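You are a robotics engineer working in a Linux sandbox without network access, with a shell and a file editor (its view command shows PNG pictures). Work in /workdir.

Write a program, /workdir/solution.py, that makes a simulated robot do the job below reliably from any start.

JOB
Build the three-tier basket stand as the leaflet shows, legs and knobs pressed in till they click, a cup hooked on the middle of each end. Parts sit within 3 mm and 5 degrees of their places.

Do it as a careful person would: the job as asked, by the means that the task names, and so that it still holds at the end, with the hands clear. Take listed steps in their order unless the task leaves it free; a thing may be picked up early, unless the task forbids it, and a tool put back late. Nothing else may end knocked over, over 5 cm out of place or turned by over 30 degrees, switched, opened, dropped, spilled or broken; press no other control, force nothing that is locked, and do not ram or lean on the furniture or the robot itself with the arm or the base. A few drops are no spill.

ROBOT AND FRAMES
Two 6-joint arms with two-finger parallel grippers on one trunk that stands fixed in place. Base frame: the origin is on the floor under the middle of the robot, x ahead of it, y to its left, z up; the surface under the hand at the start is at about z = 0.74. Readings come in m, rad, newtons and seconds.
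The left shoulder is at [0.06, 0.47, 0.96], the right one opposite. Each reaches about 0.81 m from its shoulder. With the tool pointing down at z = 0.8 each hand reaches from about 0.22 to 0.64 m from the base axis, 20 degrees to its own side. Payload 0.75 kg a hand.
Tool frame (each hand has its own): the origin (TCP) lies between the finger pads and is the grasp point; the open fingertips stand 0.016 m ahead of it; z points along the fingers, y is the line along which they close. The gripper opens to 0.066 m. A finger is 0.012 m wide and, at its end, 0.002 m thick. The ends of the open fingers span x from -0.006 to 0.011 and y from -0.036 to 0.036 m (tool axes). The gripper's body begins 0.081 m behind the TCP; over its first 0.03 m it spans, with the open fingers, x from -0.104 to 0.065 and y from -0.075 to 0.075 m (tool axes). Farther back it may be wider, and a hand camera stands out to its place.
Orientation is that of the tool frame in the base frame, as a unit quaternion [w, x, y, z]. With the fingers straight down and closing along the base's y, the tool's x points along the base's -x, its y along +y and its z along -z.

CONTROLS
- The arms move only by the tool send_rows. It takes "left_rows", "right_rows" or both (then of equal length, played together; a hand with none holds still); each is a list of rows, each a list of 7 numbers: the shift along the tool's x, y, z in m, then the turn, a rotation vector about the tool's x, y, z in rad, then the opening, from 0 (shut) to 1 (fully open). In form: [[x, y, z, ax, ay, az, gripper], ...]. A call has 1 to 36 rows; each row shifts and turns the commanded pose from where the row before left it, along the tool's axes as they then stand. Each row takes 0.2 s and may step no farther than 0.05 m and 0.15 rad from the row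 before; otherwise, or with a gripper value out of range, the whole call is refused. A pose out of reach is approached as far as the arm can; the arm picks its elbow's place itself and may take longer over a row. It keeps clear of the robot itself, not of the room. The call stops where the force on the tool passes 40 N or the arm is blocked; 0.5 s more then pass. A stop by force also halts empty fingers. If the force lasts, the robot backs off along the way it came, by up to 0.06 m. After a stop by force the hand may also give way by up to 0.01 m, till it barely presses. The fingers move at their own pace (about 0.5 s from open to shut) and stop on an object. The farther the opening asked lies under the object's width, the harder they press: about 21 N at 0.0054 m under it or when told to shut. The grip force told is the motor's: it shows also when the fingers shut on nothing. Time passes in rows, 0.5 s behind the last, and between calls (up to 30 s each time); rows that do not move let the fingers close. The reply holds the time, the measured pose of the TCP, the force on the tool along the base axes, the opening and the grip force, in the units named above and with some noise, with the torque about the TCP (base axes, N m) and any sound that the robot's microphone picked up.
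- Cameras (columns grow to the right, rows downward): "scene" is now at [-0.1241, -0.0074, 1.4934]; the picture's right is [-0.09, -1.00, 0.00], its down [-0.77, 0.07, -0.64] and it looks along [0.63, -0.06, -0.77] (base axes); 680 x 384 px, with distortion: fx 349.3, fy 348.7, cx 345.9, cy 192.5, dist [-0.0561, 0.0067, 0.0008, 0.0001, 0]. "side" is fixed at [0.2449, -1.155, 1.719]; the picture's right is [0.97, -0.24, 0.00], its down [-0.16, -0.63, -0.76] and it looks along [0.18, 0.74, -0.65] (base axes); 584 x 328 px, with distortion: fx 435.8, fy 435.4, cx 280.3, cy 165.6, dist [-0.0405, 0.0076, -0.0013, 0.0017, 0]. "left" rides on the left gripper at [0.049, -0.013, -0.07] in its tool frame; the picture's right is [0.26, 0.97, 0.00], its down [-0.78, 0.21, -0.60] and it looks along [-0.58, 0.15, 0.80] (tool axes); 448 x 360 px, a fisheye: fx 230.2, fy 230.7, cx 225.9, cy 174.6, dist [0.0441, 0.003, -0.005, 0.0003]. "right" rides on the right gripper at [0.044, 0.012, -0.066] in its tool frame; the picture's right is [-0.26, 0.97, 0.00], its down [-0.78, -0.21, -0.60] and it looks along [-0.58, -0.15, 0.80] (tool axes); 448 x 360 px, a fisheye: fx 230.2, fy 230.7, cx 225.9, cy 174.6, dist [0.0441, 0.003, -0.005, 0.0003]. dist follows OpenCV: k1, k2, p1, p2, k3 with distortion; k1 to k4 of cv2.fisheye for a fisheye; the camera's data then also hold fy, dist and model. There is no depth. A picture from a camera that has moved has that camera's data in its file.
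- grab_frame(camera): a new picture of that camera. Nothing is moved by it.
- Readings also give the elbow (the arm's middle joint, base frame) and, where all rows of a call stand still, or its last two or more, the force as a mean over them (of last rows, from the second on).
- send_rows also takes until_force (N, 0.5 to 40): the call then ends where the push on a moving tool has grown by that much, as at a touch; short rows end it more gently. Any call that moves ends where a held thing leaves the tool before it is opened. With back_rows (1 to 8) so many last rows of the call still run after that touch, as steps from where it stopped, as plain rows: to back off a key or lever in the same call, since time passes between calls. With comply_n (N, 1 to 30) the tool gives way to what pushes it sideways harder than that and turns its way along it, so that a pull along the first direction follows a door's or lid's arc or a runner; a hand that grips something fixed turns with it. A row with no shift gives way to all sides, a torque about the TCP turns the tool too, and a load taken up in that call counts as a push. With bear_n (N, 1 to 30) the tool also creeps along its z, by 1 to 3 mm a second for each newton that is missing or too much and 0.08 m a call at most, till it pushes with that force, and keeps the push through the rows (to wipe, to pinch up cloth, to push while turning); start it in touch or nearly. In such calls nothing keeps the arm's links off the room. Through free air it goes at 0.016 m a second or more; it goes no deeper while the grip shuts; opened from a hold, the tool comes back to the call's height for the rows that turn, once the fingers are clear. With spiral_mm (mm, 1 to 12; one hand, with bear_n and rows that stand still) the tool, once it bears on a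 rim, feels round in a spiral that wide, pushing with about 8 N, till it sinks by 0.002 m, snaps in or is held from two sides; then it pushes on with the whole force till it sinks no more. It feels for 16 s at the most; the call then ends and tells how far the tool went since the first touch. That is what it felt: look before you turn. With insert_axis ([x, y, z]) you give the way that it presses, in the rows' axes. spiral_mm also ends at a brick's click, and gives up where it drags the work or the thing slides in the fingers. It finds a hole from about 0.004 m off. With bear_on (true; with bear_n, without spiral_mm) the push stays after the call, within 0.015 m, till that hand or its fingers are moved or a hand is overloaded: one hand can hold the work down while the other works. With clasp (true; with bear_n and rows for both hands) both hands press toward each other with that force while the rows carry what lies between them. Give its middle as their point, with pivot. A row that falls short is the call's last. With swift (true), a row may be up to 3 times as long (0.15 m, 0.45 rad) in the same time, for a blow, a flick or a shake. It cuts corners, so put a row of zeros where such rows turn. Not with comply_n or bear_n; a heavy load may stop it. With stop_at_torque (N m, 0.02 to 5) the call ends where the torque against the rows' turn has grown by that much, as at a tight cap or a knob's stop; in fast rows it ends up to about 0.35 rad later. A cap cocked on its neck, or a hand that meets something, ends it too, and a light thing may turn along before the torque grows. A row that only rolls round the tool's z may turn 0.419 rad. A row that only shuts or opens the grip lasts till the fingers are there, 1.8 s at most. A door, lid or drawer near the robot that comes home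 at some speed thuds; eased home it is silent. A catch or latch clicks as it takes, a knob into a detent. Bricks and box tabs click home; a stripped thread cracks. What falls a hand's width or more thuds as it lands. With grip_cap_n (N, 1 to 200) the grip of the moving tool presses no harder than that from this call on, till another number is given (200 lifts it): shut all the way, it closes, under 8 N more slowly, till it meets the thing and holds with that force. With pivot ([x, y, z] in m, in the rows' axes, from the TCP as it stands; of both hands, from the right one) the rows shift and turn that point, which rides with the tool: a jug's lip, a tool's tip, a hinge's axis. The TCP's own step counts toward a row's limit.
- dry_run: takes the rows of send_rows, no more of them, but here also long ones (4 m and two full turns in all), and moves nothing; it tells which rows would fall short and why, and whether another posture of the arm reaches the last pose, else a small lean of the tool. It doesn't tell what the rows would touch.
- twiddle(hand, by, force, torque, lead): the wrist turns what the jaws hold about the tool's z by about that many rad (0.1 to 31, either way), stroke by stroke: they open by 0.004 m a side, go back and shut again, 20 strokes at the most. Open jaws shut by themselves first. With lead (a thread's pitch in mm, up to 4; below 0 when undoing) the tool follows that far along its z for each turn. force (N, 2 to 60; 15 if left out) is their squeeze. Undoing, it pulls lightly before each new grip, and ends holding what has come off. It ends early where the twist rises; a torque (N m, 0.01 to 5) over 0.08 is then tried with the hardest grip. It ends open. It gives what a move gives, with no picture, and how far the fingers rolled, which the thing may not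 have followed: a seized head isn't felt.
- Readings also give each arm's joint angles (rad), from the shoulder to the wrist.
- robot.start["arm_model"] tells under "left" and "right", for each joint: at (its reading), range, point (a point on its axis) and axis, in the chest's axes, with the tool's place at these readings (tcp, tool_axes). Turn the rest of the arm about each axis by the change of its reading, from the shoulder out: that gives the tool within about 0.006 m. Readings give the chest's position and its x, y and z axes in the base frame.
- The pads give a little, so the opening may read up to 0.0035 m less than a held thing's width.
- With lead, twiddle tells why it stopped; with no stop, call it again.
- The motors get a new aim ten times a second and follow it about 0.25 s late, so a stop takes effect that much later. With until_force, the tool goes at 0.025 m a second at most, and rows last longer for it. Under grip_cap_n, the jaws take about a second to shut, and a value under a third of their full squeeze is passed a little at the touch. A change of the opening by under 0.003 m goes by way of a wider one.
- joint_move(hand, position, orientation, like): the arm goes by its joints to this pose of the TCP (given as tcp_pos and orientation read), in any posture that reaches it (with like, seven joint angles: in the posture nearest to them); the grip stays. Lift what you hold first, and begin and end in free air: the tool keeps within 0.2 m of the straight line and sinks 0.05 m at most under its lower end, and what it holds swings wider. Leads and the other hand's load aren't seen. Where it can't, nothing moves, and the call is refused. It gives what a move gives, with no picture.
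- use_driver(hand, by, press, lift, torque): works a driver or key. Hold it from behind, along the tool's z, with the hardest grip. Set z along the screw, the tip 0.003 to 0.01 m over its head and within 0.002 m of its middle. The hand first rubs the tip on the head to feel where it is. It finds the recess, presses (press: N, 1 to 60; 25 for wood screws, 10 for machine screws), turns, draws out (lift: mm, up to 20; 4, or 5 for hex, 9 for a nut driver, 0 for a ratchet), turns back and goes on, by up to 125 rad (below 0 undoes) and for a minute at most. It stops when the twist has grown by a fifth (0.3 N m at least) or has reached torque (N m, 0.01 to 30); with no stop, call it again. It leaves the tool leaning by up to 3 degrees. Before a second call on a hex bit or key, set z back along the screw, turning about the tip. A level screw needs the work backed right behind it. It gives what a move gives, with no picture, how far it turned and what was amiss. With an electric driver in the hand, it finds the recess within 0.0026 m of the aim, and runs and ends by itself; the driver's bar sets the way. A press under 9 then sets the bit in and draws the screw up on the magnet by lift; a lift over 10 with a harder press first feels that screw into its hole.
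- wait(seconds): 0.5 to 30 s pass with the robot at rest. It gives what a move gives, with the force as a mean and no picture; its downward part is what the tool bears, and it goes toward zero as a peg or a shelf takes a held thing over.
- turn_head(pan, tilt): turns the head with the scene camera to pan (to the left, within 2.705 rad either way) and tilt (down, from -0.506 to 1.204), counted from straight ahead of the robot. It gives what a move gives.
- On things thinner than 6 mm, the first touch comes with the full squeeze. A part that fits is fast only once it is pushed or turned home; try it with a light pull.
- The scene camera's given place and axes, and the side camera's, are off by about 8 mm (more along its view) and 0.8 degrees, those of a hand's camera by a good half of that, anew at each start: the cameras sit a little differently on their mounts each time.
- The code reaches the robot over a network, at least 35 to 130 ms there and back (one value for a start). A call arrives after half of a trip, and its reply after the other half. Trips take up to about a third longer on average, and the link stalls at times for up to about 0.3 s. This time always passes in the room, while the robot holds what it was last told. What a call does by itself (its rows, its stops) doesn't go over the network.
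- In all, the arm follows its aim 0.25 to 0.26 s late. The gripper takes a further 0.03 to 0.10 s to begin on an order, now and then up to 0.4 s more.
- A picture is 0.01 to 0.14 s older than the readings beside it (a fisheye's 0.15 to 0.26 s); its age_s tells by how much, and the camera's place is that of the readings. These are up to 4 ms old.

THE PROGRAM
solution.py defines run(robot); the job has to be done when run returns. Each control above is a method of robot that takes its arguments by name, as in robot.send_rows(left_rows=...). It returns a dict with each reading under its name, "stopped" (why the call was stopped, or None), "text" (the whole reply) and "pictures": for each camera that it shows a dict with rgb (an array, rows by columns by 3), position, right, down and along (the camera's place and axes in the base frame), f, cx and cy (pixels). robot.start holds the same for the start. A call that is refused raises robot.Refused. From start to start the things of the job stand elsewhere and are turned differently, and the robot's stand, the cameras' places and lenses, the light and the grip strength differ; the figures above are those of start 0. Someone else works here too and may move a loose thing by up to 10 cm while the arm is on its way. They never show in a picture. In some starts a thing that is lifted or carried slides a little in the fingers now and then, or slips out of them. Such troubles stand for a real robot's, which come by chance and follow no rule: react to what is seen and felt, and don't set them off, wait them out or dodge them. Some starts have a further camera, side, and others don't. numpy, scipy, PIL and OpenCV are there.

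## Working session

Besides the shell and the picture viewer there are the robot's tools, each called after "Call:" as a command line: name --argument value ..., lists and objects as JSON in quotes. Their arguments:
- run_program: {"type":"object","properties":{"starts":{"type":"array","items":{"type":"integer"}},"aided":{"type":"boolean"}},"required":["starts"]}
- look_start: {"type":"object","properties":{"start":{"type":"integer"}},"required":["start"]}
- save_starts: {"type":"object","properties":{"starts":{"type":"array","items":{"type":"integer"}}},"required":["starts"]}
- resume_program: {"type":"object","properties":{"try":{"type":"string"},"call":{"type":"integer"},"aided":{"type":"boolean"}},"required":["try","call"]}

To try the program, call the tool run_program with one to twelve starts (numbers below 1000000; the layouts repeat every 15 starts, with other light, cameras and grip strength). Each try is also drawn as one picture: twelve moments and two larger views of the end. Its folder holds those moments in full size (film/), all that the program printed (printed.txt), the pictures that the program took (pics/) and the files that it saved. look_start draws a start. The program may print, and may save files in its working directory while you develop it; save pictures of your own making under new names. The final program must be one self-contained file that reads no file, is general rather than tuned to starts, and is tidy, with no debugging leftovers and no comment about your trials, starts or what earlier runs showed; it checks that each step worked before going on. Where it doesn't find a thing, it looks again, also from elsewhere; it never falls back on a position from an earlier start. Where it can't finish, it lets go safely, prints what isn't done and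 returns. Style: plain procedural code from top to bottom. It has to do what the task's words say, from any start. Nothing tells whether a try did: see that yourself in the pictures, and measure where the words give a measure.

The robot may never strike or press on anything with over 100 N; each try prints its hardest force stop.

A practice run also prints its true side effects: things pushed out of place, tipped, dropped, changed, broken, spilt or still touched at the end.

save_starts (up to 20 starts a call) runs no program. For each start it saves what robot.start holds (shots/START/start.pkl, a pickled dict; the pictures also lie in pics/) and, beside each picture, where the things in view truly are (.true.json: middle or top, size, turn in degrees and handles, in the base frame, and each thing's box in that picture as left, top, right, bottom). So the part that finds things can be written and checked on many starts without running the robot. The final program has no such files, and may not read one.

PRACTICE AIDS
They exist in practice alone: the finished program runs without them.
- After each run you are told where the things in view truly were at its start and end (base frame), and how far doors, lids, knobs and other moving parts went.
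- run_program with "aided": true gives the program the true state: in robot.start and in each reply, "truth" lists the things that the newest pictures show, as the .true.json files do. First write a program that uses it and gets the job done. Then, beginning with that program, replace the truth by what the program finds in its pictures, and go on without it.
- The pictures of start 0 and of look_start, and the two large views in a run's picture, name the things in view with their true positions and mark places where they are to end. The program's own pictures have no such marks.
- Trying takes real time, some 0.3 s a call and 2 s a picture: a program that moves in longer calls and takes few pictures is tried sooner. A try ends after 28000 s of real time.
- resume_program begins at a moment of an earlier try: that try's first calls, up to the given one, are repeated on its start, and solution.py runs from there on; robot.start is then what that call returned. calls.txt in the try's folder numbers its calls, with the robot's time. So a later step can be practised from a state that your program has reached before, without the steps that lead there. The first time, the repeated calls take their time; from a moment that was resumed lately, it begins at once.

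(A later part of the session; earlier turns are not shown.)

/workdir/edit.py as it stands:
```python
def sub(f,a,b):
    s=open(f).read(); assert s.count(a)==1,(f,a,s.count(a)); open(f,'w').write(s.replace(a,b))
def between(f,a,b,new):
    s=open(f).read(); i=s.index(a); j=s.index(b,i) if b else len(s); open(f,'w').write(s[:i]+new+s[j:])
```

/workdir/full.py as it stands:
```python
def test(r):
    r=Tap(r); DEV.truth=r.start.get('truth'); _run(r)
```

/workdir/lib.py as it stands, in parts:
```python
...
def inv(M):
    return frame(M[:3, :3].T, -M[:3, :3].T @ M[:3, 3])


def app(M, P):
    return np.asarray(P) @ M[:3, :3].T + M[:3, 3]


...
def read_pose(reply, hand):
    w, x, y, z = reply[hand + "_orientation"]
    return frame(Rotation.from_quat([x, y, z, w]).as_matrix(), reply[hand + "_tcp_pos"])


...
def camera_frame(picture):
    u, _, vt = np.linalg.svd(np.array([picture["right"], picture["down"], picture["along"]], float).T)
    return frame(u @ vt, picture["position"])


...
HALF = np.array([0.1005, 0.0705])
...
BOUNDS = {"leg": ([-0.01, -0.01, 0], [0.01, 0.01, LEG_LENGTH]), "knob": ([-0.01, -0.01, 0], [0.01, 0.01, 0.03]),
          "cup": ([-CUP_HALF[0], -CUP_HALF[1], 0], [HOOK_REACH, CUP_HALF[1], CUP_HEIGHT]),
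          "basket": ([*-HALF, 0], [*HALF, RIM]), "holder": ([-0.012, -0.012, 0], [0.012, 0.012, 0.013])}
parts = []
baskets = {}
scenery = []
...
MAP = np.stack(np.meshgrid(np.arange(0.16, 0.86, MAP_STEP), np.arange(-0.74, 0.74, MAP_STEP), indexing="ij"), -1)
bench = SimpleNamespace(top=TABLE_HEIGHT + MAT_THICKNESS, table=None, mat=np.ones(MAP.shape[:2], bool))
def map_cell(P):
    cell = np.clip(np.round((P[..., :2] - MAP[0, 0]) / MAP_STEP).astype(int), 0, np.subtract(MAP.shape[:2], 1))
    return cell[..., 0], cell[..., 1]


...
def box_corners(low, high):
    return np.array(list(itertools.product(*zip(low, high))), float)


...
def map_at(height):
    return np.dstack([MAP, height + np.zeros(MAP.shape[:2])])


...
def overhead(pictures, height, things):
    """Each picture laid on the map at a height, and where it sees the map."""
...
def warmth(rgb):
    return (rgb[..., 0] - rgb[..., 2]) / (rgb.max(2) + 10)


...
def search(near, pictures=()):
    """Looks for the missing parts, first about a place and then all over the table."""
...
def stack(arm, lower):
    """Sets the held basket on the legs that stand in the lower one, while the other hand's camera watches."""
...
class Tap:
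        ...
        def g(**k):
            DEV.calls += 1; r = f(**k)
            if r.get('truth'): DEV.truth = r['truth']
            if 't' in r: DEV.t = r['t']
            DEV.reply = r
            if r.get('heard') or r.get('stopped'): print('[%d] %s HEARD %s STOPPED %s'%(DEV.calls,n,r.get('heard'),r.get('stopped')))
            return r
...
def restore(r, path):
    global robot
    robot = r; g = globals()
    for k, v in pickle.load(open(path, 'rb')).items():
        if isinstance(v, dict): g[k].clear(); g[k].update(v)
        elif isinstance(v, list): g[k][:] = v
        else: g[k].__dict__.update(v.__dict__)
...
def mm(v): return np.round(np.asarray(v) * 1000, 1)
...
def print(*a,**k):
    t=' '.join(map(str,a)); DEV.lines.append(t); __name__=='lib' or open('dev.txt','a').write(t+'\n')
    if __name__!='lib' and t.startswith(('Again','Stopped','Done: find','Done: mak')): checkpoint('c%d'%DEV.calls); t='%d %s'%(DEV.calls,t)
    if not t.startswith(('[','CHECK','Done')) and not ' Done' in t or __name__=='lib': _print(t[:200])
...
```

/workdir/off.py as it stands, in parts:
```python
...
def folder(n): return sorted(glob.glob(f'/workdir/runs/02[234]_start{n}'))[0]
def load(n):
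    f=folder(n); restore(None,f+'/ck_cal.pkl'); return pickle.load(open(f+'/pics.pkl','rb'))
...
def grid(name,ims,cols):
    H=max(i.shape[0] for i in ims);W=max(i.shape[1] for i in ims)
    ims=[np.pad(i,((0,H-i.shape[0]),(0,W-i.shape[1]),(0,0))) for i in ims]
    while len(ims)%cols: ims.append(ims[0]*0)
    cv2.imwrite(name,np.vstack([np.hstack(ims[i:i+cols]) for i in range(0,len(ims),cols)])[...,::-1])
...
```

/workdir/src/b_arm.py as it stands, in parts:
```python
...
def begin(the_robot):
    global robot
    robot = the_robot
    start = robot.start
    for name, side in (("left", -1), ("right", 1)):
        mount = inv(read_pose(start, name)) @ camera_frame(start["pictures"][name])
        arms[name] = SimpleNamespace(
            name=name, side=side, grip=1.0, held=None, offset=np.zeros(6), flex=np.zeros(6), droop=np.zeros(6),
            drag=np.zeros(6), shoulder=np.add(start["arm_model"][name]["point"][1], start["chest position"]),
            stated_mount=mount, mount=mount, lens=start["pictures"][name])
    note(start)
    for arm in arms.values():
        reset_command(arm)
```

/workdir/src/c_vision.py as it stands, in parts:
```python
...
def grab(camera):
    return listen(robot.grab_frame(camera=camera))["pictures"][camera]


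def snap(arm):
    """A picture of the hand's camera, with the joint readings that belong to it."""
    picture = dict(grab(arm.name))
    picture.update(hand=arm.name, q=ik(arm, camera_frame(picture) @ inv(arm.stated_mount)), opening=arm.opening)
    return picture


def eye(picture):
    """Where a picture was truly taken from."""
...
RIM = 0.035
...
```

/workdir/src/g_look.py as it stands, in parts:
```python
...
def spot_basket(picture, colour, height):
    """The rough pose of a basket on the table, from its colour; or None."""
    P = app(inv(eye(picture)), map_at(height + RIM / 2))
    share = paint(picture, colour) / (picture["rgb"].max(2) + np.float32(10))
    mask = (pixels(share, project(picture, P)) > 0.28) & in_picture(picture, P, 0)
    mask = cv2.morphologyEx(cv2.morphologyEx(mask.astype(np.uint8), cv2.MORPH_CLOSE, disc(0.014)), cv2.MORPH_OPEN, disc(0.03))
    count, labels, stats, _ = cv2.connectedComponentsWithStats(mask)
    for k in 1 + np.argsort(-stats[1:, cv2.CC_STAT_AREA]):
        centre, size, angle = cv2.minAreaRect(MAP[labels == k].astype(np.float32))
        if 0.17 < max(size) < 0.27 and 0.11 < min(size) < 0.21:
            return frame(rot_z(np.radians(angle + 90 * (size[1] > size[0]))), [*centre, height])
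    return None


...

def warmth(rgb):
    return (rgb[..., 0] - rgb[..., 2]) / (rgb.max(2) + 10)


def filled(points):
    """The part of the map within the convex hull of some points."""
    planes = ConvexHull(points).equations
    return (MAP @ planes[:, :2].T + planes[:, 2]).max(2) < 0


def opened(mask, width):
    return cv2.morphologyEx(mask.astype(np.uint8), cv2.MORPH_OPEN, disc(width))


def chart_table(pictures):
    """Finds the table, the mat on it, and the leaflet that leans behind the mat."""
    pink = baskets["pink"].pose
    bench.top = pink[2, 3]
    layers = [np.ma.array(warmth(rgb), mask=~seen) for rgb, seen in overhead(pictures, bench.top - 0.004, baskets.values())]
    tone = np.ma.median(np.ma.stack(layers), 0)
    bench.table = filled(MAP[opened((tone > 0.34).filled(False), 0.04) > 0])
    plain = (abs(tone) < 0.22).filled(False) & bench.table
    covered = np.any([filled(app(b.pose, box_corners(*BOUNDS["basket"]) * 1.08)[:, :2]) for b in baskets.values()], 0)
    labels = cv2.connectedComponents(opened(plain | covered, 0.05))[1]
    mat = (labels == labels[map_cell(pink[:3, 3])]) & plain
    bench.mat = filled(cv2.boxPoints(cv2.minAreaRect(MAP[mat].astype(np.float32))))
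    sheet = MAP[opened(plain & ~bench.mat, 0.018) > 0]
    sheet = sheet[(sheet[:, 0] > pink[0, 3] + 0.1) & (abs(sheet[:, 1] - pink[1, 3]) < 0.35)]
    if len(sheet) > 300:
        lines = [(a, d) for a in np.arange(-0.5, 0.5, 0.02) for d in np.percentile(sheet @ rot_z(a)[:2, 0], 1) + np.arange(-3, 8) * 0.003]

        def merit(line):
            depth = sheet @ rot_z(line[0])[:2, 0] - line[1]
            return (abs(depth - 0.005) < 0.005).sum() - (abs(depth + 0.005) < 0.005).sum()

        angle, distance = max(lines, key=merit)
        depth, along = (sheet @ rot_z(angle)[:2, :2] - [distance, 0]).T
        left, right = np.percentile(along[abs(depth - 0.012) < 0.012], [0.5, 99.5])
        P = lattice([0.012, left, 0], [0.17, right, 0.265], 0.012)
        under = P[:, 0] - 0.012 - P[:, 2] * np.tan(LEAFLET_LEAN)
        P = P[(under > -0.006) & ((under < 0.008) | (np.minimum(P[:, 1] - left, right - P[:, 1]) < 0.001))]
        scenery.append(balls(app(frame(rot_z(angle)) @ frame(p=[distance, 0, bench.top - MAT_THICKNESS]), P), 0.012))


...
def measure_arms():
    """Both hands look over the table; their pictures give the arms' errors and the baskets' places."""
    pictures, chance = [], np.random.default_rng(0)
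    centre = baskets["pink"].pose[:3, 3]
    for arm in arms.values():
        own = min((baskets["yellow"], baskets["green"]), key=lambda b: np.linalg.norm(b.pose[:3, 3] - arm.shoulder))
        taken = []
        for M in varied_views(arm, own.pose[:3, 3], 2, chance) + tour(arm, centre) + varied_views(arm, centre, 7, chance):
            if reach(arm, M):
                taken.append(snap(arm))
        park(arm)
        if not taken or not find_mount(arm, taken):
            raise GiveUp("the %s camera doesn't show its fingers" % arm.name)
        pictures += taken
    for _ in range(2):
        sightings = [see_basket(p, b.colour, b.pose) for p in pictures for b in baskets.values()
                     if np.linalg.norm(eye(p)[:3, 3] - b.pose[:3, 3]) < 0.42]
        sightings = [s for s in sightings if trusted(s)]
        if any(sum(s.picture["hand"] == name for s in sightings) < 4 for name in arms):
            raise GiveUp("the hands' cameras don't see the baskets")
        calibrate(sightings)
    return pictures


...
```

View /workdir/tmp/a.png

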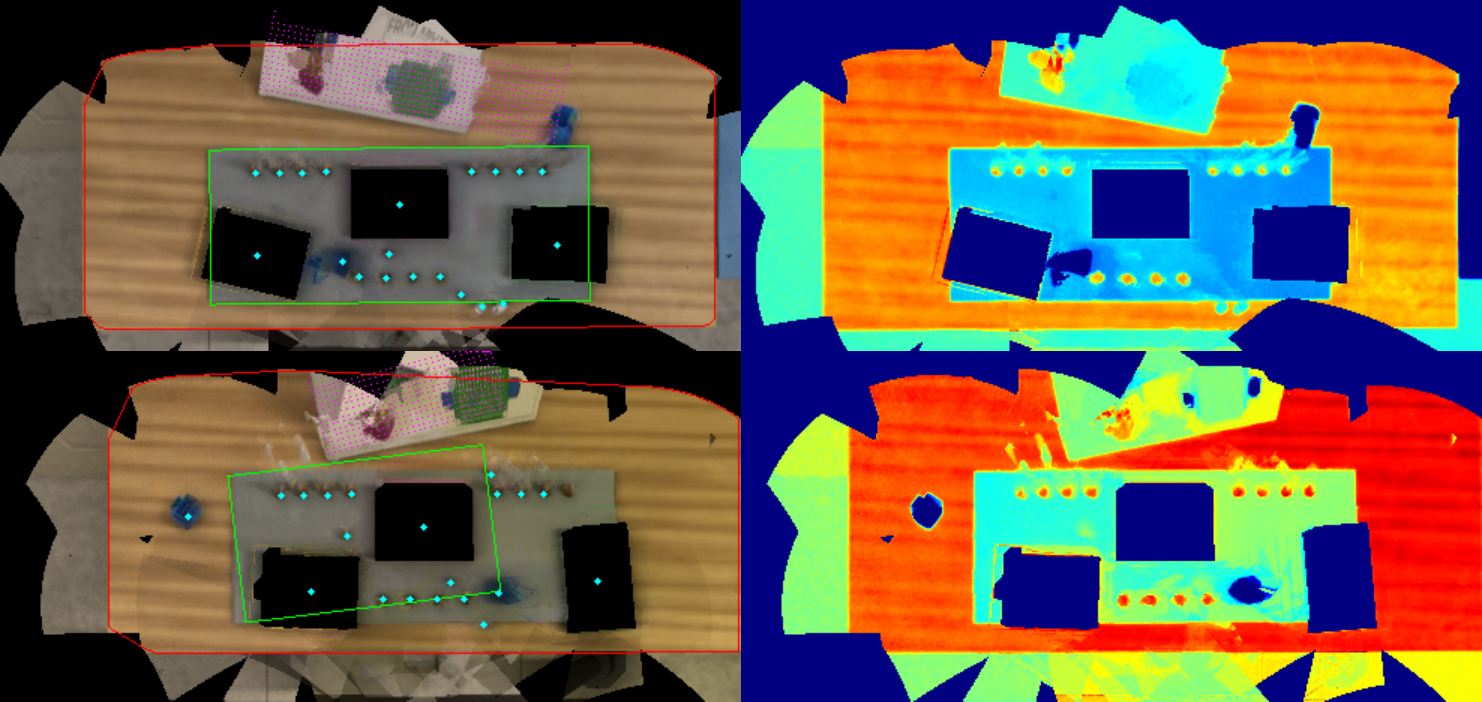

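```bash
cd /workdir; cat >> off.py <<'E'
def surveys():
    out=[folder(n) for n in range(15)]
    for f in sorted(glob.glob('/workdir/runs/03[24-9]_start*')+glob.glob('/workdir/runs/0[4-9]?_start*')):
        if os.path.exists(f+'/pics.pkl') and os.path.exists(f+'/dev.txt') and open(f+'/dev.txt').read(400).count('found leg'): out.append(f)
    return out
def load_survey(f):
    import re
    if os.path.exists(f+'/ck_cal.pkl'): restore(None,f+'/ck_cal.pkl'); pics=pickle.load(open(f+'/pics.pkl','rb'))
    else:
        t=open(f+'/dev.txt').read(); c=int(re.search(r'\[(\d+)\] found leg',t).group(1)); restore(None,f+'/ck_%s.pkl'%re.search(r'CHECKPOINT (\S+)',t).group(1))
        pics=[p for p in pickle.load(open(f+'/pics.pkl','rb')) if p['call']<=c]
    parts[:]=[]
    for c,b in baskets.items(): parts.append(b)
    scenery.clear(); bench.mat=np.ones(MAP.shape[:2],bool); baskets['pink'].fitted=True
    return pics
E
cat > t8.py <<'E'
from off import *
for f in surveys():
    pics=load_survey(f); pink=baskets['pink'].pose
    d=np.abs(app(inv(pink),map_at(pink[2,3]))[...,:2])-HALF; ring=(d.max(2)>.01)&(d.max(2)<.035); far=(d.max(2)>.3)&(abs(MAP[...,0]-pink[0,3])<.15)
    s=f.split('/')[-1]
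    for h in arms:
        L=list(overhead([p for p in pics if p['hand']==h],pink[2,3],baskets.values()))
        c=np.median(np.vstack([r[m&ring] for r,m in L]),0); w=np.median(np.vstack([r[m&far] for r,m in L]),0)
        s+=' | %s %s %s wood %.2f -> %.2f'%(h[0],c,(c/c[1]*100).round(),warmth(w[None,None])[0,0],warmth((w/c*c.mean())[None,None])[0,0])
    print(s)
E
python3 t8.py
```

```text
022_start0 | l [86. 85. 86.] [101. 100. 101.] wood 0.39 -> 0.39 | r [95. 94. 96.] [101. 100. 102.] wood 0.42 -> 0.42
023_start1 | l [119. 114. 105.] [104. 100.  92.] wood 0.43 -> 0.36 | r [130. 122. 117.] [107. 100.  96.] wood 0.47 -> 0.42
023_start2 | l [106. 101.  98.] [105. 100.  97.] wood 0.41 -> 0.36 | r [95. 94. 96.] [101. 100. 102.] wood 0.44 -> 0.45
023_start3 | l [87. 86. 86.] [101. 100. 100.] wood 0.40 -> 0.40 | r [98. 92. 92.] [107. 100. 100.] wood 0.44 -> 0.41
023_start4 | l [ 93.  96. 100.] [ 97. 100. 104.] wood 0.35 -> 0.39 | r [94. 93. 95.] [101. 100. 102.] wood 0.42 -> 0.43
023_start5 | l [94. 94. 94.] [100. 100. 100.] wood 0.40 -> 0.40 | r [97. 94. 94.] [103. 100. 100.] wood 0.42 -> 0.40
023_start6 | l [88. 92. 95.] [ 96. 100. 103.] wood 0.36 -> 0.40 | r [112. 110. 114.] [102. 100. 104.] wood 0.41 -> 0.42
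022_start7 | l [89. 86. 80.] [103. 100.  93.] wood 0.46 -> 0.41 | r [86. 84. 80.] [102. 100.  95.] wood 0.43 -> 0.40
024_start8 | l [92. 87. 80.] [106. 100.  92.] wood 0.45 -> 0.37 | r [114. 112. 109.] [102. 100.  97.] wood 0.46 -> 0.44
022_start9 | l [89. 93. 94.] [ 96. 100. 101.] wood 0.35 -> 0.39 | r [99. 97. 96.] [102. 100.  99.] wood 0.45 -> 0.43
024_start10 | l [104. 105. 104.] [ 99. 100.  99.] wood 0.39 -> 0.39 | r [109. 110. 109.] [ 99. 100.  99.] wood 0.44 -> 0.44
024_start11 | l [117. 119. 120.] [ 98. 100. 101.] wood 0.37 -> 0.39 | r [116. 116. 124.] [100. 100. 107.] wood 0.39 -> 0.43
024_start12 | l [84. 78. 73.] [108. 100.  94.] wood 0.45 -> 0.37 | r [89. 86. 86.] [103. 100. 100.] wood 0.45 -> 0.43
024_start13 | l [85. 88. 88.] [ 97. 100. 100.] wood 0.38 -> 0.40 | r [83. 82. 81.] [101. 100.  99.] wood 0.45 -> 0.43
024_start14 | l [95. 87. 83.] [109. 100.  95.] wood 0.44 -> 0.37 | r [91. 87. 85.] [105. 100.  98.] wood 0.47 -> 0.44
032_start15 | l [119. 114. 114.] [104. 100. 100.] wood 0.38 -> 0.36 | r [135. 141. 150.] [ 96. 100. 106.] wood 0.35 -> 0.41
032_start16 | l [109. 103. 101.] [106. 100.  98.] wood 0.41 -> 0.36 | r [114. 114. 118.] [100. 100. 104.] wood 0.40 -> 0.42
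032_start17 | l [91. 96. 97.] [ 95. 100. 101.] wood 0.34 -> 0.38 | r [89. 88. 87.] [101. 100.  99.] wood 0.46 -> 0.45
032_start18 | l [89. 86. 85.] [103. 100.  99.] wood 0.43 -> 0.41 | r [95. 92. 93.] [103. 100. 101.] wood 0.43 -> 0.41
032_start19 | l [98. 94. 88.] [104. 100.  94.] wood 0.44 -> 0.38 | r [101. 104. 105.] [ 97. 100. 101.] wood 0.42 -> 0.44
032_start21 | l [107. 106. 108.] [101. 100. 102.] wood 0.38 -> 0.39 | r [119. 114. 117.] [104. 100. 103.] wood 0.43 -> 0.42
032_start22 | l [111. 109. 112.] [102. 100. 103.] wood 0.39 -> 0.40 | r [105. 107. 113.] [ 98. 100. 106.] wood 0.37 -> 0.41
032_start23 | l [96. 91. 85.] [105. 100.  93.] wood 0.44 -> 0.37 | r [111. 115. 116.] [ 97. 100. 101.] wood 0.42 -> 0.44
032_start24 | l [83. 85. 83.] [ 98. 100.  98.] wood 0.39 -> 0.39 | r [100.  97.  96.] [103. 100.  99.] wood 0.45 -> 0.43
032_start25 | l [93. 93. 93.] [100. 100. 100.] wood 0.39 -> 0.39 | r [133. 130. 130.] [102. 100. 100.] wood 0.45 -> 0.44
032_start26 | l [91. 89. 83.] [102. 100.  93.] wood 0.44 -> 0.39 | r [92. 89. 86.] [103. 100.  97.] wood 0.47 -> 0.44
034_start27 | l [106. 101.  95.] [105. 100.  94.] wood 0.41 -> 0.35 | r [129. 131. 127.] [ 98. 100.  97.] wood 0.44 -> 0.44
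034_start28 | l [100.  96.  96.] [104. 100. 100.] wood 0.42 -> 0.39 | r [94. 92. 94.] [102. 100. 102.] wood 0.42 -> 0.41
034_start29 | l [95. 95. 93.] [100. 100.  98.] wood 0.37 -> 0.36 | r [100.  98.  96.] [102. 100.  98.] wood 0.46 -> 0.44
034_start30 | l [109. 108. 104.] [101. 100.  96.] wood 0.41 -> 0.38 | r [117. 118. 115.] [ 99. 100.  97.] wood 0.42 -> 0.41
034_start31 | l [87. 84. 81.] [104. 100.  96.] wood 0.41 -> 0.37 | r [98. 94. 92.] [104. 100.  98.] wood 0.47 -> 0.44
034_start32 | l [101.  96.  88.] [105. 100.  92.] wood 0.44 -> 0.37 | r [93. 89. 68.] [104. 100.  76.] wood 0.58 -> 0.44
034_start33 | l [96. 97. 98.] [ 99. 100. 101.] wood 0.39 -> 0.40 | r [103. 108. 109.] [ 95. 100. 101.] wood 0.38 -> 0.41
034_start34 | l [89. 85. 83.] [105. 100.  98.] wood 0.43 -> 0.39 | r [104. 101. 103.] [103. 100. 102.] wood 0.43 -> 0.42
034_start35 | l [96. 95. 94.] [101. 100.  99.] wood 0.41 -> 0.39 | r [95. 93. 89.] [102. 100.  96.] wood 0.44 -> 0.40
034_start36 | l [100.  96.  93.] [104. 100.  97.] wood 0.43 -> 0.40 | r [103.  97.  94.] [106. 100.  97.] wood 0.46 -> 0.41
034_start37 | l [102.  97.  92.] [105. 100.  95.] wood 0.46 -> 0.40 | r [113. 110. 105.] [103. 100.  95.] wood 0.43 -> 0.39
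034_start38 | l [87. 89. 90.] [ 98. 100. 101.] wood 0.36 -> 0.38 | r [100.  99.  99.] [101. 100. 100.] wood 0.44 -> 0.43
```

Call:
save_starts --starts '[1000,1001,1002,1003,1004,1005,1006,1007,1008,1009,1010,1011,1012,1013,1014,1015,1016,1017,1018,1019]'

```text
shots/1000: start.pkl, pics/000_scene.true.json, pics/000_right.true.json, pics/000_left.true.json, pics/000_side.true.json
shots/1001: start.pkl, pics/000_scene.true.json, pics/000_right.true.json, pics/000_left.true.json, pics/000_side.true.json
shots/1002: start.pkl, pics/000_scene.true.json, pics/000_right.true.json, pics/000_left.true.json, pics/000_side.true.json
shots/1003: start.pkl, pics/000_scene.true.json, pics/000_right.true.json, pics/000_left.true.json, pics/000_side.true.json
shots/1004: start.pkl, pics/000_scene.true.json, pics/000_right.true.json, pics/000_left.true.json, pics/000_side.true.json
shots/1005: start.pkl, pics/000_scene.true.json, pics/000_right.true.json, pics/000_left.true.json, pics/000_side.true.json
shots/1006: start.pkl, pics/000_scene.true.json, pics/000_right.true.json, pics/000_left.true.json, pics/000_side.true.json
shots/1007: start.pkl, pics/000_scene.true.json, pics/000_right.true.json, pics/000_left.true.json, pics/000_side.true.json
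shots/1008: start.pkl, pics/000_scene.true.json, pics/000_right.true.json, pics/000_left.true.json, pics/000_side.true.json
shots/1009: start.pkl, pics/000_scene.true.json, pics/000_right.true.json, pics/000_left.true.json, pics/000_side.true.json
shots/1010: start.pkl, pics/000_scene.true.json, pics/000_right.true.json, pics/000_left.true.json, pics/000_side.true.json
shots/1011: start.pkl, pics/000_scene.true.json, pics/000_right.true.json, pics/000_left.true.json, pics/000_side.true.json
shots/1012: start.pkl, pics/000_scene.true.json, pics/000_right.true.json, pics/000_left.true.json, pics/000_side.true.json
shots/1013: start.pkl, pics/000_scene.true.json, pics/000_right.true.json, pics/000_left.true.json, pics/000_side.true.json
shots/1014: start.pkl, pics/000_scene.true.json, pics/000_right.true.json, pics/000_left.true.json, pics/000_side.true.json
shots/1015: start.pkl, pics/000_scene.true.json, pics/000_right.true.json, pics/000_left.true.json, pics/000_side.true.json
shots/1016: start.pkl, pics/000_scene.true.json, pics/000_right.true.json, pics/000_left.true.json, pics/000_side.true.json
shots/1017: start.pkl, pics/000_scene.true.json, pics/000_right.true.json, pics/000_left.true.json, pics/000_side.true.json
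shots/1018: start.pkl, pics/000_scene.true.json, pics/000_right.true.json, pics/000_left.true.json, pics/000_side.true.json
shots/1019: start.pkl, pics/000_scene.true.json, pics/000_right.true.json, pics/000_left.true.json, pics/000_side.true.json
```

```bash
cd /workdir; ls shots shots/1000 shots/1000/pics; df -h . | tail -1
```

```text
shots:
0
1
10
1000
1001
1002
1003
1004
1005
1006
1007
1008
1009
1010
1011
1012
1013
1014
1015
1016
1017
1018
1019
11
12
13
14
2
3
4
5
6
7
8
9

shots/1000:
pics
start.pkl

shots/1000/pics:
000_left.json
000_left.png
000_left.true.json
000_right.json
000_right.png
000_right.true.json
000_scene.json
000_scene.png
000_scene.true.json
000_side.json
000_side.png
000_side.true.json
/dev/vda        252G  6.0G   76G   8% /
```

Call:
save_starts --starts '[1020,1021,1022,1023,1024,1025,1026,1027,1028,1029,1030,1031,1032,1033,1034,1035,1036,1037,1038,1039]'

```text
shots/1020: start.pkl, pics/000_scene.true.json, pics/000_right.true.json, pics/000_left.true.json, pics/000_side.true.json
shots/1021: start.pkl, pics/000_scene.true.json, pics/000_right.true.json, pics/000_left.true.json, pics/000_side.true.json
shots/1022: start.pkl, pics/000_scene.true.json, pics/000_right.true.json, pics/000_left.true.json, pics/000_side.true.json
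shots/1023: start.pkl, pics/000_scene.true.json, pics/000_right.true.json, pics/000_left.true.json, pics/000_side.true.json
shots/1024: start.pkl, pics/000_scene.true.json, pics/000_right.true.json, pics/000_left.true.json, pics/000_side.true.json
shots/1025: start.pkl, pics/000_scene.true.json, pics/000_right.true.json, pics/000_left.true.json, pics/000_side.true.json
shots/1026: start.pkl, pics/000_scene.true.json, pics/000_right.true.json, pics/000_left.true.json, pics/000_side.true.json
shots/1027: start.pkl, pics/000_scene.true.json, pics/000_right.true.json, pics/000_left.true.json, pics/000_side.true.json
shots/1028: start.pkl, pics/000_scene.true.json, pics/000_right.true.json, pics/000_left.true.json, pics/000_side.true.json
shots/1029: start.pkl, pics/000_scene.true.json, pics/000_right.true.json, pics/000_left.true.json, pics/000_side.true.json
shots/1030: start.pkl, pics/000_scene.true.json, pics/000_right.true.json, pics/000_left.true.json, pics/000_side.true.json
shots/1031: start.pkl, pics/000_scene.true.json, pics/000_right.true.json, pics/000_left.true.json, pics/000_side.true.json
shots/1032: start.pkl, pics/000_scene.true.json, pics/000_right.true.json, pics/000_left.true.json, pics/000_side.true.json
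shots/1033: start.pkl, pics/000_scene.true.json, pics/000_right.true.json, pics/000_left.true.json, pics/000_side.true.json
shots/1034: start.pkl, pics/000_scene.true.json, pics/000_right.true.json, pics/000_left.true.json, pics/000_side.true.json
shots/1035: start.pkl, pics/000_scene.true.json, pics/000_right.true.json, pics/000_left.true.json, pics/000_side.true.json
shots/1036: start.pkl, pics/000_scene.true.json, pics/000_right.true.json, pics/000_left.true.json, pics/000_side.true.json
shots/1037: start.pkl, pics/000_scene.true.json, pics/000_right.true.json, pics/000_left.true.json, pics/000_side.true.json
shots/1038: start.pkl, pics/000_scene.true.json, pics/000_right.true.json, pics/000_left.true.json, pics/000_side.true.json
shots/1039: start.pkl, pics/000_scene.true.json, pics/000_right.true.json, pics/000_left.true.json, pics/000_side.true.json
```

Call:
save_starts --starts '[1040,1041,1042,1043,1044,1045,1046,1047,1048,1049,1050,1051,1052,1053,1054,1055,1056,1057,1058,1059]'

```text
shots/1040: start.pkl, pics/000_scene.true.json, pics/000_right.true.json, pics/000_left.true.json, pics/000_side.true.json
shots/1041: start.pkl, pics/000_scene.true.json, pics/000_right.true.json, pics/000_left.true.json, pics/000_side.true.json
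shots/1042: start.pkl, pics/000_scene.true.json, pics/000_right.true.json, pics/000_left.true.json, pics/000_side.true.json
shots/1043: start.pkl, pics/000_scene.true.json, pics/000_right.true.json, pics/000_left.true.json, pics/000_side.true.json
shots/1044: start.pkl, pics/000_scene.true.json, pics/000_right.true.json, pics/000_left.true.json, pics/000_side.true.json
shots/1045: start.pkl, pics/000_scene.true.json, pics/000_right.true.json, pics/000_left.true.json, pics/000_side.true.json
shots/1046: start.pkl, pics/000_scene.true.json, pics/000_right.true.json, pics/000_left.true.json, pics/000_side.true.json
shots/1047: start.pkl, pics/000_scene.true.json, pics/000_right.true.json, pics/000_left.true.json, pics/000_side.true.json
shots/1048: start.pkl, pics/000_scene.true.json, pics/000_right.true.json, pics/000_left.true.json, pics/000_side.true.json
shots/1049: start.pkl, pics/000_scene.true.json, pics/000_right.true.json, pics/000_left.true.json, pics/000_side.true.json
shots/1050: start.pkl, pics/000_scene.true.json, pics/000_right.true.json, pics/000_left.true.json, pics/000_side.true.json
shots/1051: start.pkl, pics/000_scene.true.json, pics/000_right.true.json, pics/000_left.true.json, pics/000_side.true.json
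shots/1052: start.pkl, pics/000_scene.true.json, pics/000_right.true.json, pics/000_left.true.json, pics/000_side.true.json
shots/1053: start.pkl, pics/000_scene.true.json, pics/000_right.true.json, pics/000_left.true.json, pics/000_side.true.json
shots/1054: start.pkl, pics/000_scene.true.json, pics/000_right.true.json, pics/000_left.true.json, pics/000_side.true.json
shots/1055: start.pkl, pics/000_scene.true.json, pics/000_right.true.json, pics/000_left.true.json, pics/000_side.true.json
shots/1056: start.pkl, pics/000_scene.true.json, pics/000_right.true.json, pics/000_left.true.json, pics/000_side.true.json
shots/1057: start.pkl, pics/000_scene.true.json, pics/000_right.true.json, pics/000_left.true.json, pics/000_side.true.json
shots/1058: start.pkl, pics/000_scene.true.json, pics/000_right.true.json, pics/000_left.true.json, pics/000_side.true.json
shots/1059: start.pkl, pics/000_scene.true.json, pics/000_right.true.json, pics/000_left.true.json, pics/000_side.true.json
```

Call:
save_starts --starts '[1060,1061,1062,1063,1064,1065,1066,1067,1068,1069,1070,1071,1072,1073,1074,1075,1076,1077,1078,1079]'

```text
shots/1060: start.pkl, pics/000_scene.true.json, pics/000_right.true.json, pics/000_left.true.json, pics/000_side.true.json
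shots/1061: start.pkl, pics/000_scene.true.json, pics/000_right.true.json, pics/000_left.true.json, pics/000_side.true.json
shots/1062: start.pkl, pics/000_scene.true.json, pics/000_right.true.json, pics/000_left.true.json, pics/000_side.true.json
shots/1063: start.pkl, pics/000_scene.true.json, pics/000_right.true.json, pics/000_left.true.json, pics/000_side.true.json
shots/1064: start.pkl, pics/000_scene.true.json, pics/000_right.true.json, pics/000_left.true.json, pics/000_side.true.json
shots/1065: start.pkl, pics/000_scene.true.json, pics/000_right.true.json, pics/000_left.true.json, pics/000_side.true.json
shots/1066: start.pkl, pics/000_scene.true.json, pics/000_right.true.json, pics/000_left.true.json, pics/000_side.true.json
shots/1067: start.pkl, pics/000_scene.true.json, pics/000_right.true.json, pics/000_left.true.json, pics/000_side.true.json
shots/1068: start.pkl, pics/000_scene.true.json, pics/000_right.true.json, pics/000_left.true.json, pics/000_side.true.json
shots/1069: start.pkl, pics/000_scene.true.json, pics/000_right.true.json, pics/000_left.true.json, pics/000_side.true.json
shots/1070: start.pkl, pics/000_scene.true.json, pics/000_right.true.json, pics/000_left.true.json, pics/000_side.true.json
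shots/1071: start.pkl, pics/000_scene.true.json, pics/000_right.true.json, pics/000_left.true.json, pics/000_side.true.json
shots/1072: start.pkl, pics/000_scene.true.json, pics/000_right.true.json, pics/000_left.true.json, pics/000_side.true.json
shots/1073: start.pkl, pics/000_scene.true.json, pics/000_right.true.json, pics/000_left.true.json, pics/000_side.true.json
shots/1074: start.pkl, pics/000_scene.true.json, pics/000_right.true.json, pics/000_left.true.json, pics/000_side.true.json
shots/1075: start.pkl, pics/000_scene.true.json, pics/000_right.true.json, pics/000_left.true.json, pics/000_side.true.json
shots/1076: start.pkl, pics/000_scene.true.json, pics/000_right.true.json, pics/000_left.true.json, pics/000_side.true.json
shots/1077: start.pkl, pics/000_scene.true.json, pics/000_right.true.json, pics/000_left.true.json, pics/000_side.true.json
shots/1078: start.pkl, pics/000_scene.true.json, pics/000_right.true.json, pics/000_left.true.json, pics/000_side.true.json
shots/1079: start.pkl, pics/000_scene.true.json, pics/000_right.true.json, pics/000_left.true.json, pics/000_side.true.json
```

Call:
save_starts --starts '[1080,1081,1082,1083,1084,1085,1086,1087,1088,1089,1090,1091,1092,1093,1094,1095,1096,1097,1098,1099]'

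```text
shots/1080: start.pkl, pics/000_scene.true.json, pics/000_right.true.json, pics/000_left.true.json, pics/000_side.true.json
shots/1081: start.pkl, pics/000_scene.true.json, pics/000_right.true.json, pics/000_left.true.json, pics/000_side.true.json
shots/1082: start.pkl, pics/000_scene.true.json, pics/000_right.true.json, pics/000_left.true.json, pics/000_side.true.json
shots/1083: start.pkl, pics/000_scene.true.json, pics/000_right.true.json, pics/000_left.true.json, pics/000_side.true.json
shots/1084: start.pkl, pics/000_scene.true.json, pics/000_right.true.json, pics/000_left.true.json, pics/000_side.true.json
shots/1085: start.pkl, pics/000_scene.true.json, pics/000_right.true.json, pics/000_left.true.json, pics/000_side.true.json
shots/1086: start.pkl, pics/000_scene.true.json, pics/000_right.true.json, pics/000_left.true.json, pics/000_side.true.json
shots/1087: start.pkl, pics/000_scene.true.json, pics/000_right.true.json, pics/000_left.true.json, pics/000_side.true.json
shots/1088: start.pkl, pics/000_scene.true.json, pics/000_right.true.json, pics/000_left.true.json, pics/000_side.true.json
shots/1089: start.pkl, pics/000_scene.true.json, pics/000_right.true.json, pics/000_left.true.json, pics/000_side.true.json
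shots/1090: start.pkl, pics/000_scene.true.json, pics/000_right.true.json, pics/000_left.true.json, pics/000_side.true.json
shots/1091: start.pkl, pics/000_scene.true.json, pics/000_right.true.json, pics/000_left.true.json, pics/000_side.true.json
shots/1092: start.pkl, pics/000_scene.true.json, pics/000_right.true.json, pics/000_left.true.json, pics/000_side.true.json
shots/1093: start.pkl, pics/000_scene.true.json, pics/000_right.true.json, pics/000_left.true.json, pics/000_side.true.json
shots/1094: start.pkl, pics/000_scene.true.json, pics/000_right.true.json, pics/000_left.true.json, pics/000_side.true.json
shots/1095: start.pkl, pics/000_scene.true.json, pics/000_right.true.json, pics/000_left.true.json, pics/000_side.true.json
shots/1096: start.pkl, pics/000_scene.true.json, pics/000_right.true.json, pics/000_left.true.json, pics/000_side.true.json
shots/1097: start.pkl, pics/000_scene.true.json, pics/000_right.true.json, pics/000_left.true.json, pics/000_side.true.json
shots/1098: start.pkl, pics/000_scene.true.json, pics/000_right.true.json, pics/000_left.true.json, pics/000_side.true.json
shots/1099: start.pkl, pics/000_scene.true.json, pics/000_right.true.json, pics/000_left.true.json, pics/000_side.true.json
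```

```bash
cd /workdir; cat > t8.py <<'E'
from off import *
R={c:[] for c in('scene','left','right')}
for n in range(1000,1100):
    st=pickle.load(open('shots/%d/start.pkl'%n,'rb'))
    for c in R:
        p=st['pictures'][c]; im=p['rgb'].astype(np.float32); g=im.mean(2)
        h,w=g.shape; core=im[h//8:-h//8,w//8:-w//8].reshape(-1,3)
        wood=core[(core[:,0]>core[:,1])&(core[:,1]>core[:,2]*1.1)&(core[:,0]>70)]
        m=np.median(wood,0)
        noise=np.median(np.abs(g-cv2.GaussianBlur(g,(0,0),1.5)))*1.5
        l1=np.percentile(np.abs(cv2.Laplacian(cv2.GaussianBlur(g,(0,0),.6),cv2.CV_32F)),99.5); l2=np.percentile(np.abs(cv2.Laplacian(cv2.GaussianBlur(g,(0,0),2),cv2.CV_32F)),99.5)
        M=inv(read_pose(st,c))@camera_frame(p) if c!='scene' else camera_frame(p)
        R[c].append([n,m[1],m[0]/m[1]*100,m[2]/m[1]*100,noise,l1/l2,(im>250).mean()*100,p['f'],*(M[:3,3]*1000)])
for c in R:
    A=np.array(R[c]); print(c); print(np.percentile(A[:,1:],[0,2,10,50,90,98,100],axis=0))
    print([ (int(A[A[:,k].argmin(),0]),int(A[A[:,k].argmax(),0])) for k in range(1,7)])
E
python3 t8.py
```

```text
scene
[[  96.   112.7   63.1    1.     5.     0.   261.6 -140.3  -37.4 1476.6]
 [  96.   114.4   63.7    1.1    5.1    0.   262.7 -139.3  -32.1 1478.4]
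 [ 104.9  116.3   65.5    1.3    5.4    0.   267.7 -135.7  -27.2 1480.7]
 [ 117.   121.3   70.2    1.8    6.9    0.   306.5 -128.2  -10.9 1490. ]
 [ 141.   127.5   74.3    2.7    8.5    0.1  341.5 -118.4    4.6 1502.6]
 [ 150.   130.    77.3    2.9    9.     0.2  349.  -115.3   14.6 1507.3]
 [ 153.   141.7   79.5    3.1    9.4    1.4  350.5 -113.5   23.2 1510.8]]
[(1032, 1094), (1051, 1050), (1041, 1014), (1090, 1058), (1047, 1027), (1001, 1094)]
left
[[ 96.  107.8  58.1   1.2   3.    0.  230.2  46.6 -13.5 -71.5]
 [ 99.  110.2  58.5   1.2   3.3   0.  230.2  47.2 -13.2 -71.5]
 [102.9 119.3  59.1   1.5   3.8   0.  230.2  47.7 -13.  -71.4]
 [121.  122.6  62.5   2.1   5.1   0.  230.2  48.  -12.7 -71.1]
 [143.1 127.5  66.2   3.    6.5   0.1 230.2  48.4 -12.4 -70.9]
 [159.  132.4  84.3   3.2   7.6   0.9 230.2  48.5 -12.2 -70.1]
 [161.  133.   86.3   3.3   7.7   0.9 230.2  48.7 -12.1 -69.8]]
[(1067, 1007), (1085, 1026), (1063, 1002), (1085, 1025), (1069, 1066), (1001, 1072)]
right
[[ 88.  114.6  62.9   1.1   3.2   0.  230.2  46.9  11.6 -72. ]
 [ 94.9 117.1  63.8   1.4   3.4   0.  230.2  47.2  11.8 -71.9]
 [102.  119.1  65.7   1.6   3.8   0.  230.2  47.4  12.  -71.7]
 [124.  124.1  68.7   2.    5.7   0.  230.2  47.9  12.9 -71.5]
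 [143.  128.4  76.7   2.9   7.8   0.1 230.2  48.6  13.4 -71.3]
 [157.  130.5  79.6   3.4   8.4   0.5 230.2  48.9  13.7 -71.2]
 [160.  131.6  84.9   3.7   8.9   3.  230.2  49.   13.8 -70.6]]
[(1031, 1048), (1083, 1018), (1024, 1041), (1087, 1061), (1070, 1080), (1001, 1041)]
```

```bash
cd /workdir; cat > tmp/e.py <<'E'
import sys; sys.path.insert(0,'/workdir')
from edit import *
sub('src/c_vision.py','''def snap(arm):
    """A picture of the hand's camera, with the joint readings that belong to it."""
    picture = dict(grab(arm.name))
''','''def balanced(picture, grey):
    """A picture without the colour cast that makes grey things look so."""
    return dict(picture, rgb=np.clip(picture["rgb"] * (grey.mean() / grey) + 0.5, 0, 255).astype(np.uint8))


def snap(arm):
    """A picture of the hand's camera, with the joint readings that belong to it."""
    picture = balanced(grab(arm.name), arm.grey)
''')
sub('src/b_arm.py','stated_mount=mount, mount=mount, lens=start["pictures"][name])','stated_mount=mount, mount=mount, lens=start["pictures"][name], grey=np.ones(3))')
sub('src/g_look.py','''    P = app(inv(eye(picture)), map_at(height + RIM / 2))
''','''    rgb = picture["rgb"].reshape(-1, 3) + 1.0
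    picture = balanced(picture, np.median(rgb / rgb.sum(1, keepdims=True), 0))
    P = app(inv(eye(picture)), map_at(height + RIM / 2))
''')
sub('src/g_look.py','''        pictures += taken
''','''        arm.grey = mat_colour(taken)
        pictures += [balanced(picture, arm.grey) for picture in taken]
''')
sub('src/g_look.py','''def warmth(rgb):''','''def mat_colour(pictures):
    """The colour in which pictures show the grey mat round the pink basket."""
    pink = baskets["pink"].pose
    outside = (np.abs(app(inv(pink), map_at(0))[..., :2]) - HALF).max(2)
    layers = overhead(pictures, pink[2, 3], baskets.values())
    return np.median(np.vstack([rgb[seen & (abs(outside - 0.03) < 0.015)] for rgb, seen in layers] + [np.full((1, 3), 100)]), 0)


def warmth(rgb):''')
between('src/g_look.py','''    bench.table = filled(''','''    if len(sheet) > 300:''','''    bench.table = filled(MAP[opened((tone > 0.28).filled(False), 0.04) > 0])
    plain = (abs(tone) < 0.2).filled(False) & bench.table
    covered = np.any([filled(app(b.pose, box_corners(*BOUNDS["basket"]) * 1.08)[:, :2]) for b in baskets.values()], 0)
    labels = cv2.connectedComponents(opened(plain | covered, 0.05))[1]
    mat = (labels == labels[map_cell(pink[:3, 3])]) & plain
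    bench.mat = filled(cv2.boxPoints(cv2.minAreaRect(MAP[mat].astype(np.float32))))
    labels = cv2.connectedComponents(opened(plain & ~bench.mat & (MAP[..., 0] > pink[0, 3] + 0.1), 0.018))[1]
    sheet = MAP[labels == 1 + np.bincount(labels.ravel(), minlength=2)[1:].argmax()]
''')
E
python3 tmp/e.py; python3 build.py full.py
sed -i 's/^    parts\[:\]=\[\]$/    parts[:]=[]; [setattr(a,"grey",np.ones(3)) for a in arms.values()]/; s/^    return pics$/    for a in arms.values(): a.grey=mat_colour([p for p in pics if p["hand"]==a.name])\n    return [balanced(p,arms[p["hand"]].grey) for p in pics]/' off.py
cat > t8.py <<'E'
from off import *
ims=[]
for f in surveys():
    pics=load_survey(f); chart_table(pics)
    L=list(overhead(pics,bench.top-0.004,baskets.values()))
    im=np.ascontiguousarray(np.ma.median(np.ma.stack([np.ma.array(r,mask=np.repeat(~m[...,None],3,2)) for r,m in L]),0).filled(0).astype(np.uint8))
    for m,col in ((bench.mat,(0,255,0)),(bench.table,(255,0,0))):
        cv2.drawContours(im,cv2.findContours(m.astype(np.uint8),0,1)[0],-1,col,2)
    for b in scenery:
        i,j=map_cell(b[:,:3]); im[i,j]=(255,0,255); im[i,j-1]=(255,0,255)
    r=cv2.minAreaRect(MAP[bench.mat].astype(np.float32)); im=cv2.resize(im[::-1,::-1],None,fx=.65,fy=.65,interpolation=cv2.INTER_AREA)
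    w=np.linalg.norm(scenery[0][:,:2][scenery[0][:,2]<scenery[0][:,2].min()+.001][[0,-1]].T@[1,-1]) if scenery else 0
    cv2.putText(im,f.split('start')[-1]+' %d %d w%d'%(*sorted(mm(r[1])),w*1000),(2,145),0,.45,(255,255,0),1); ims.append(im)
grid('tmp/a.png',ims,5)
E
python3 t8.py
```

```text
(no output)
```

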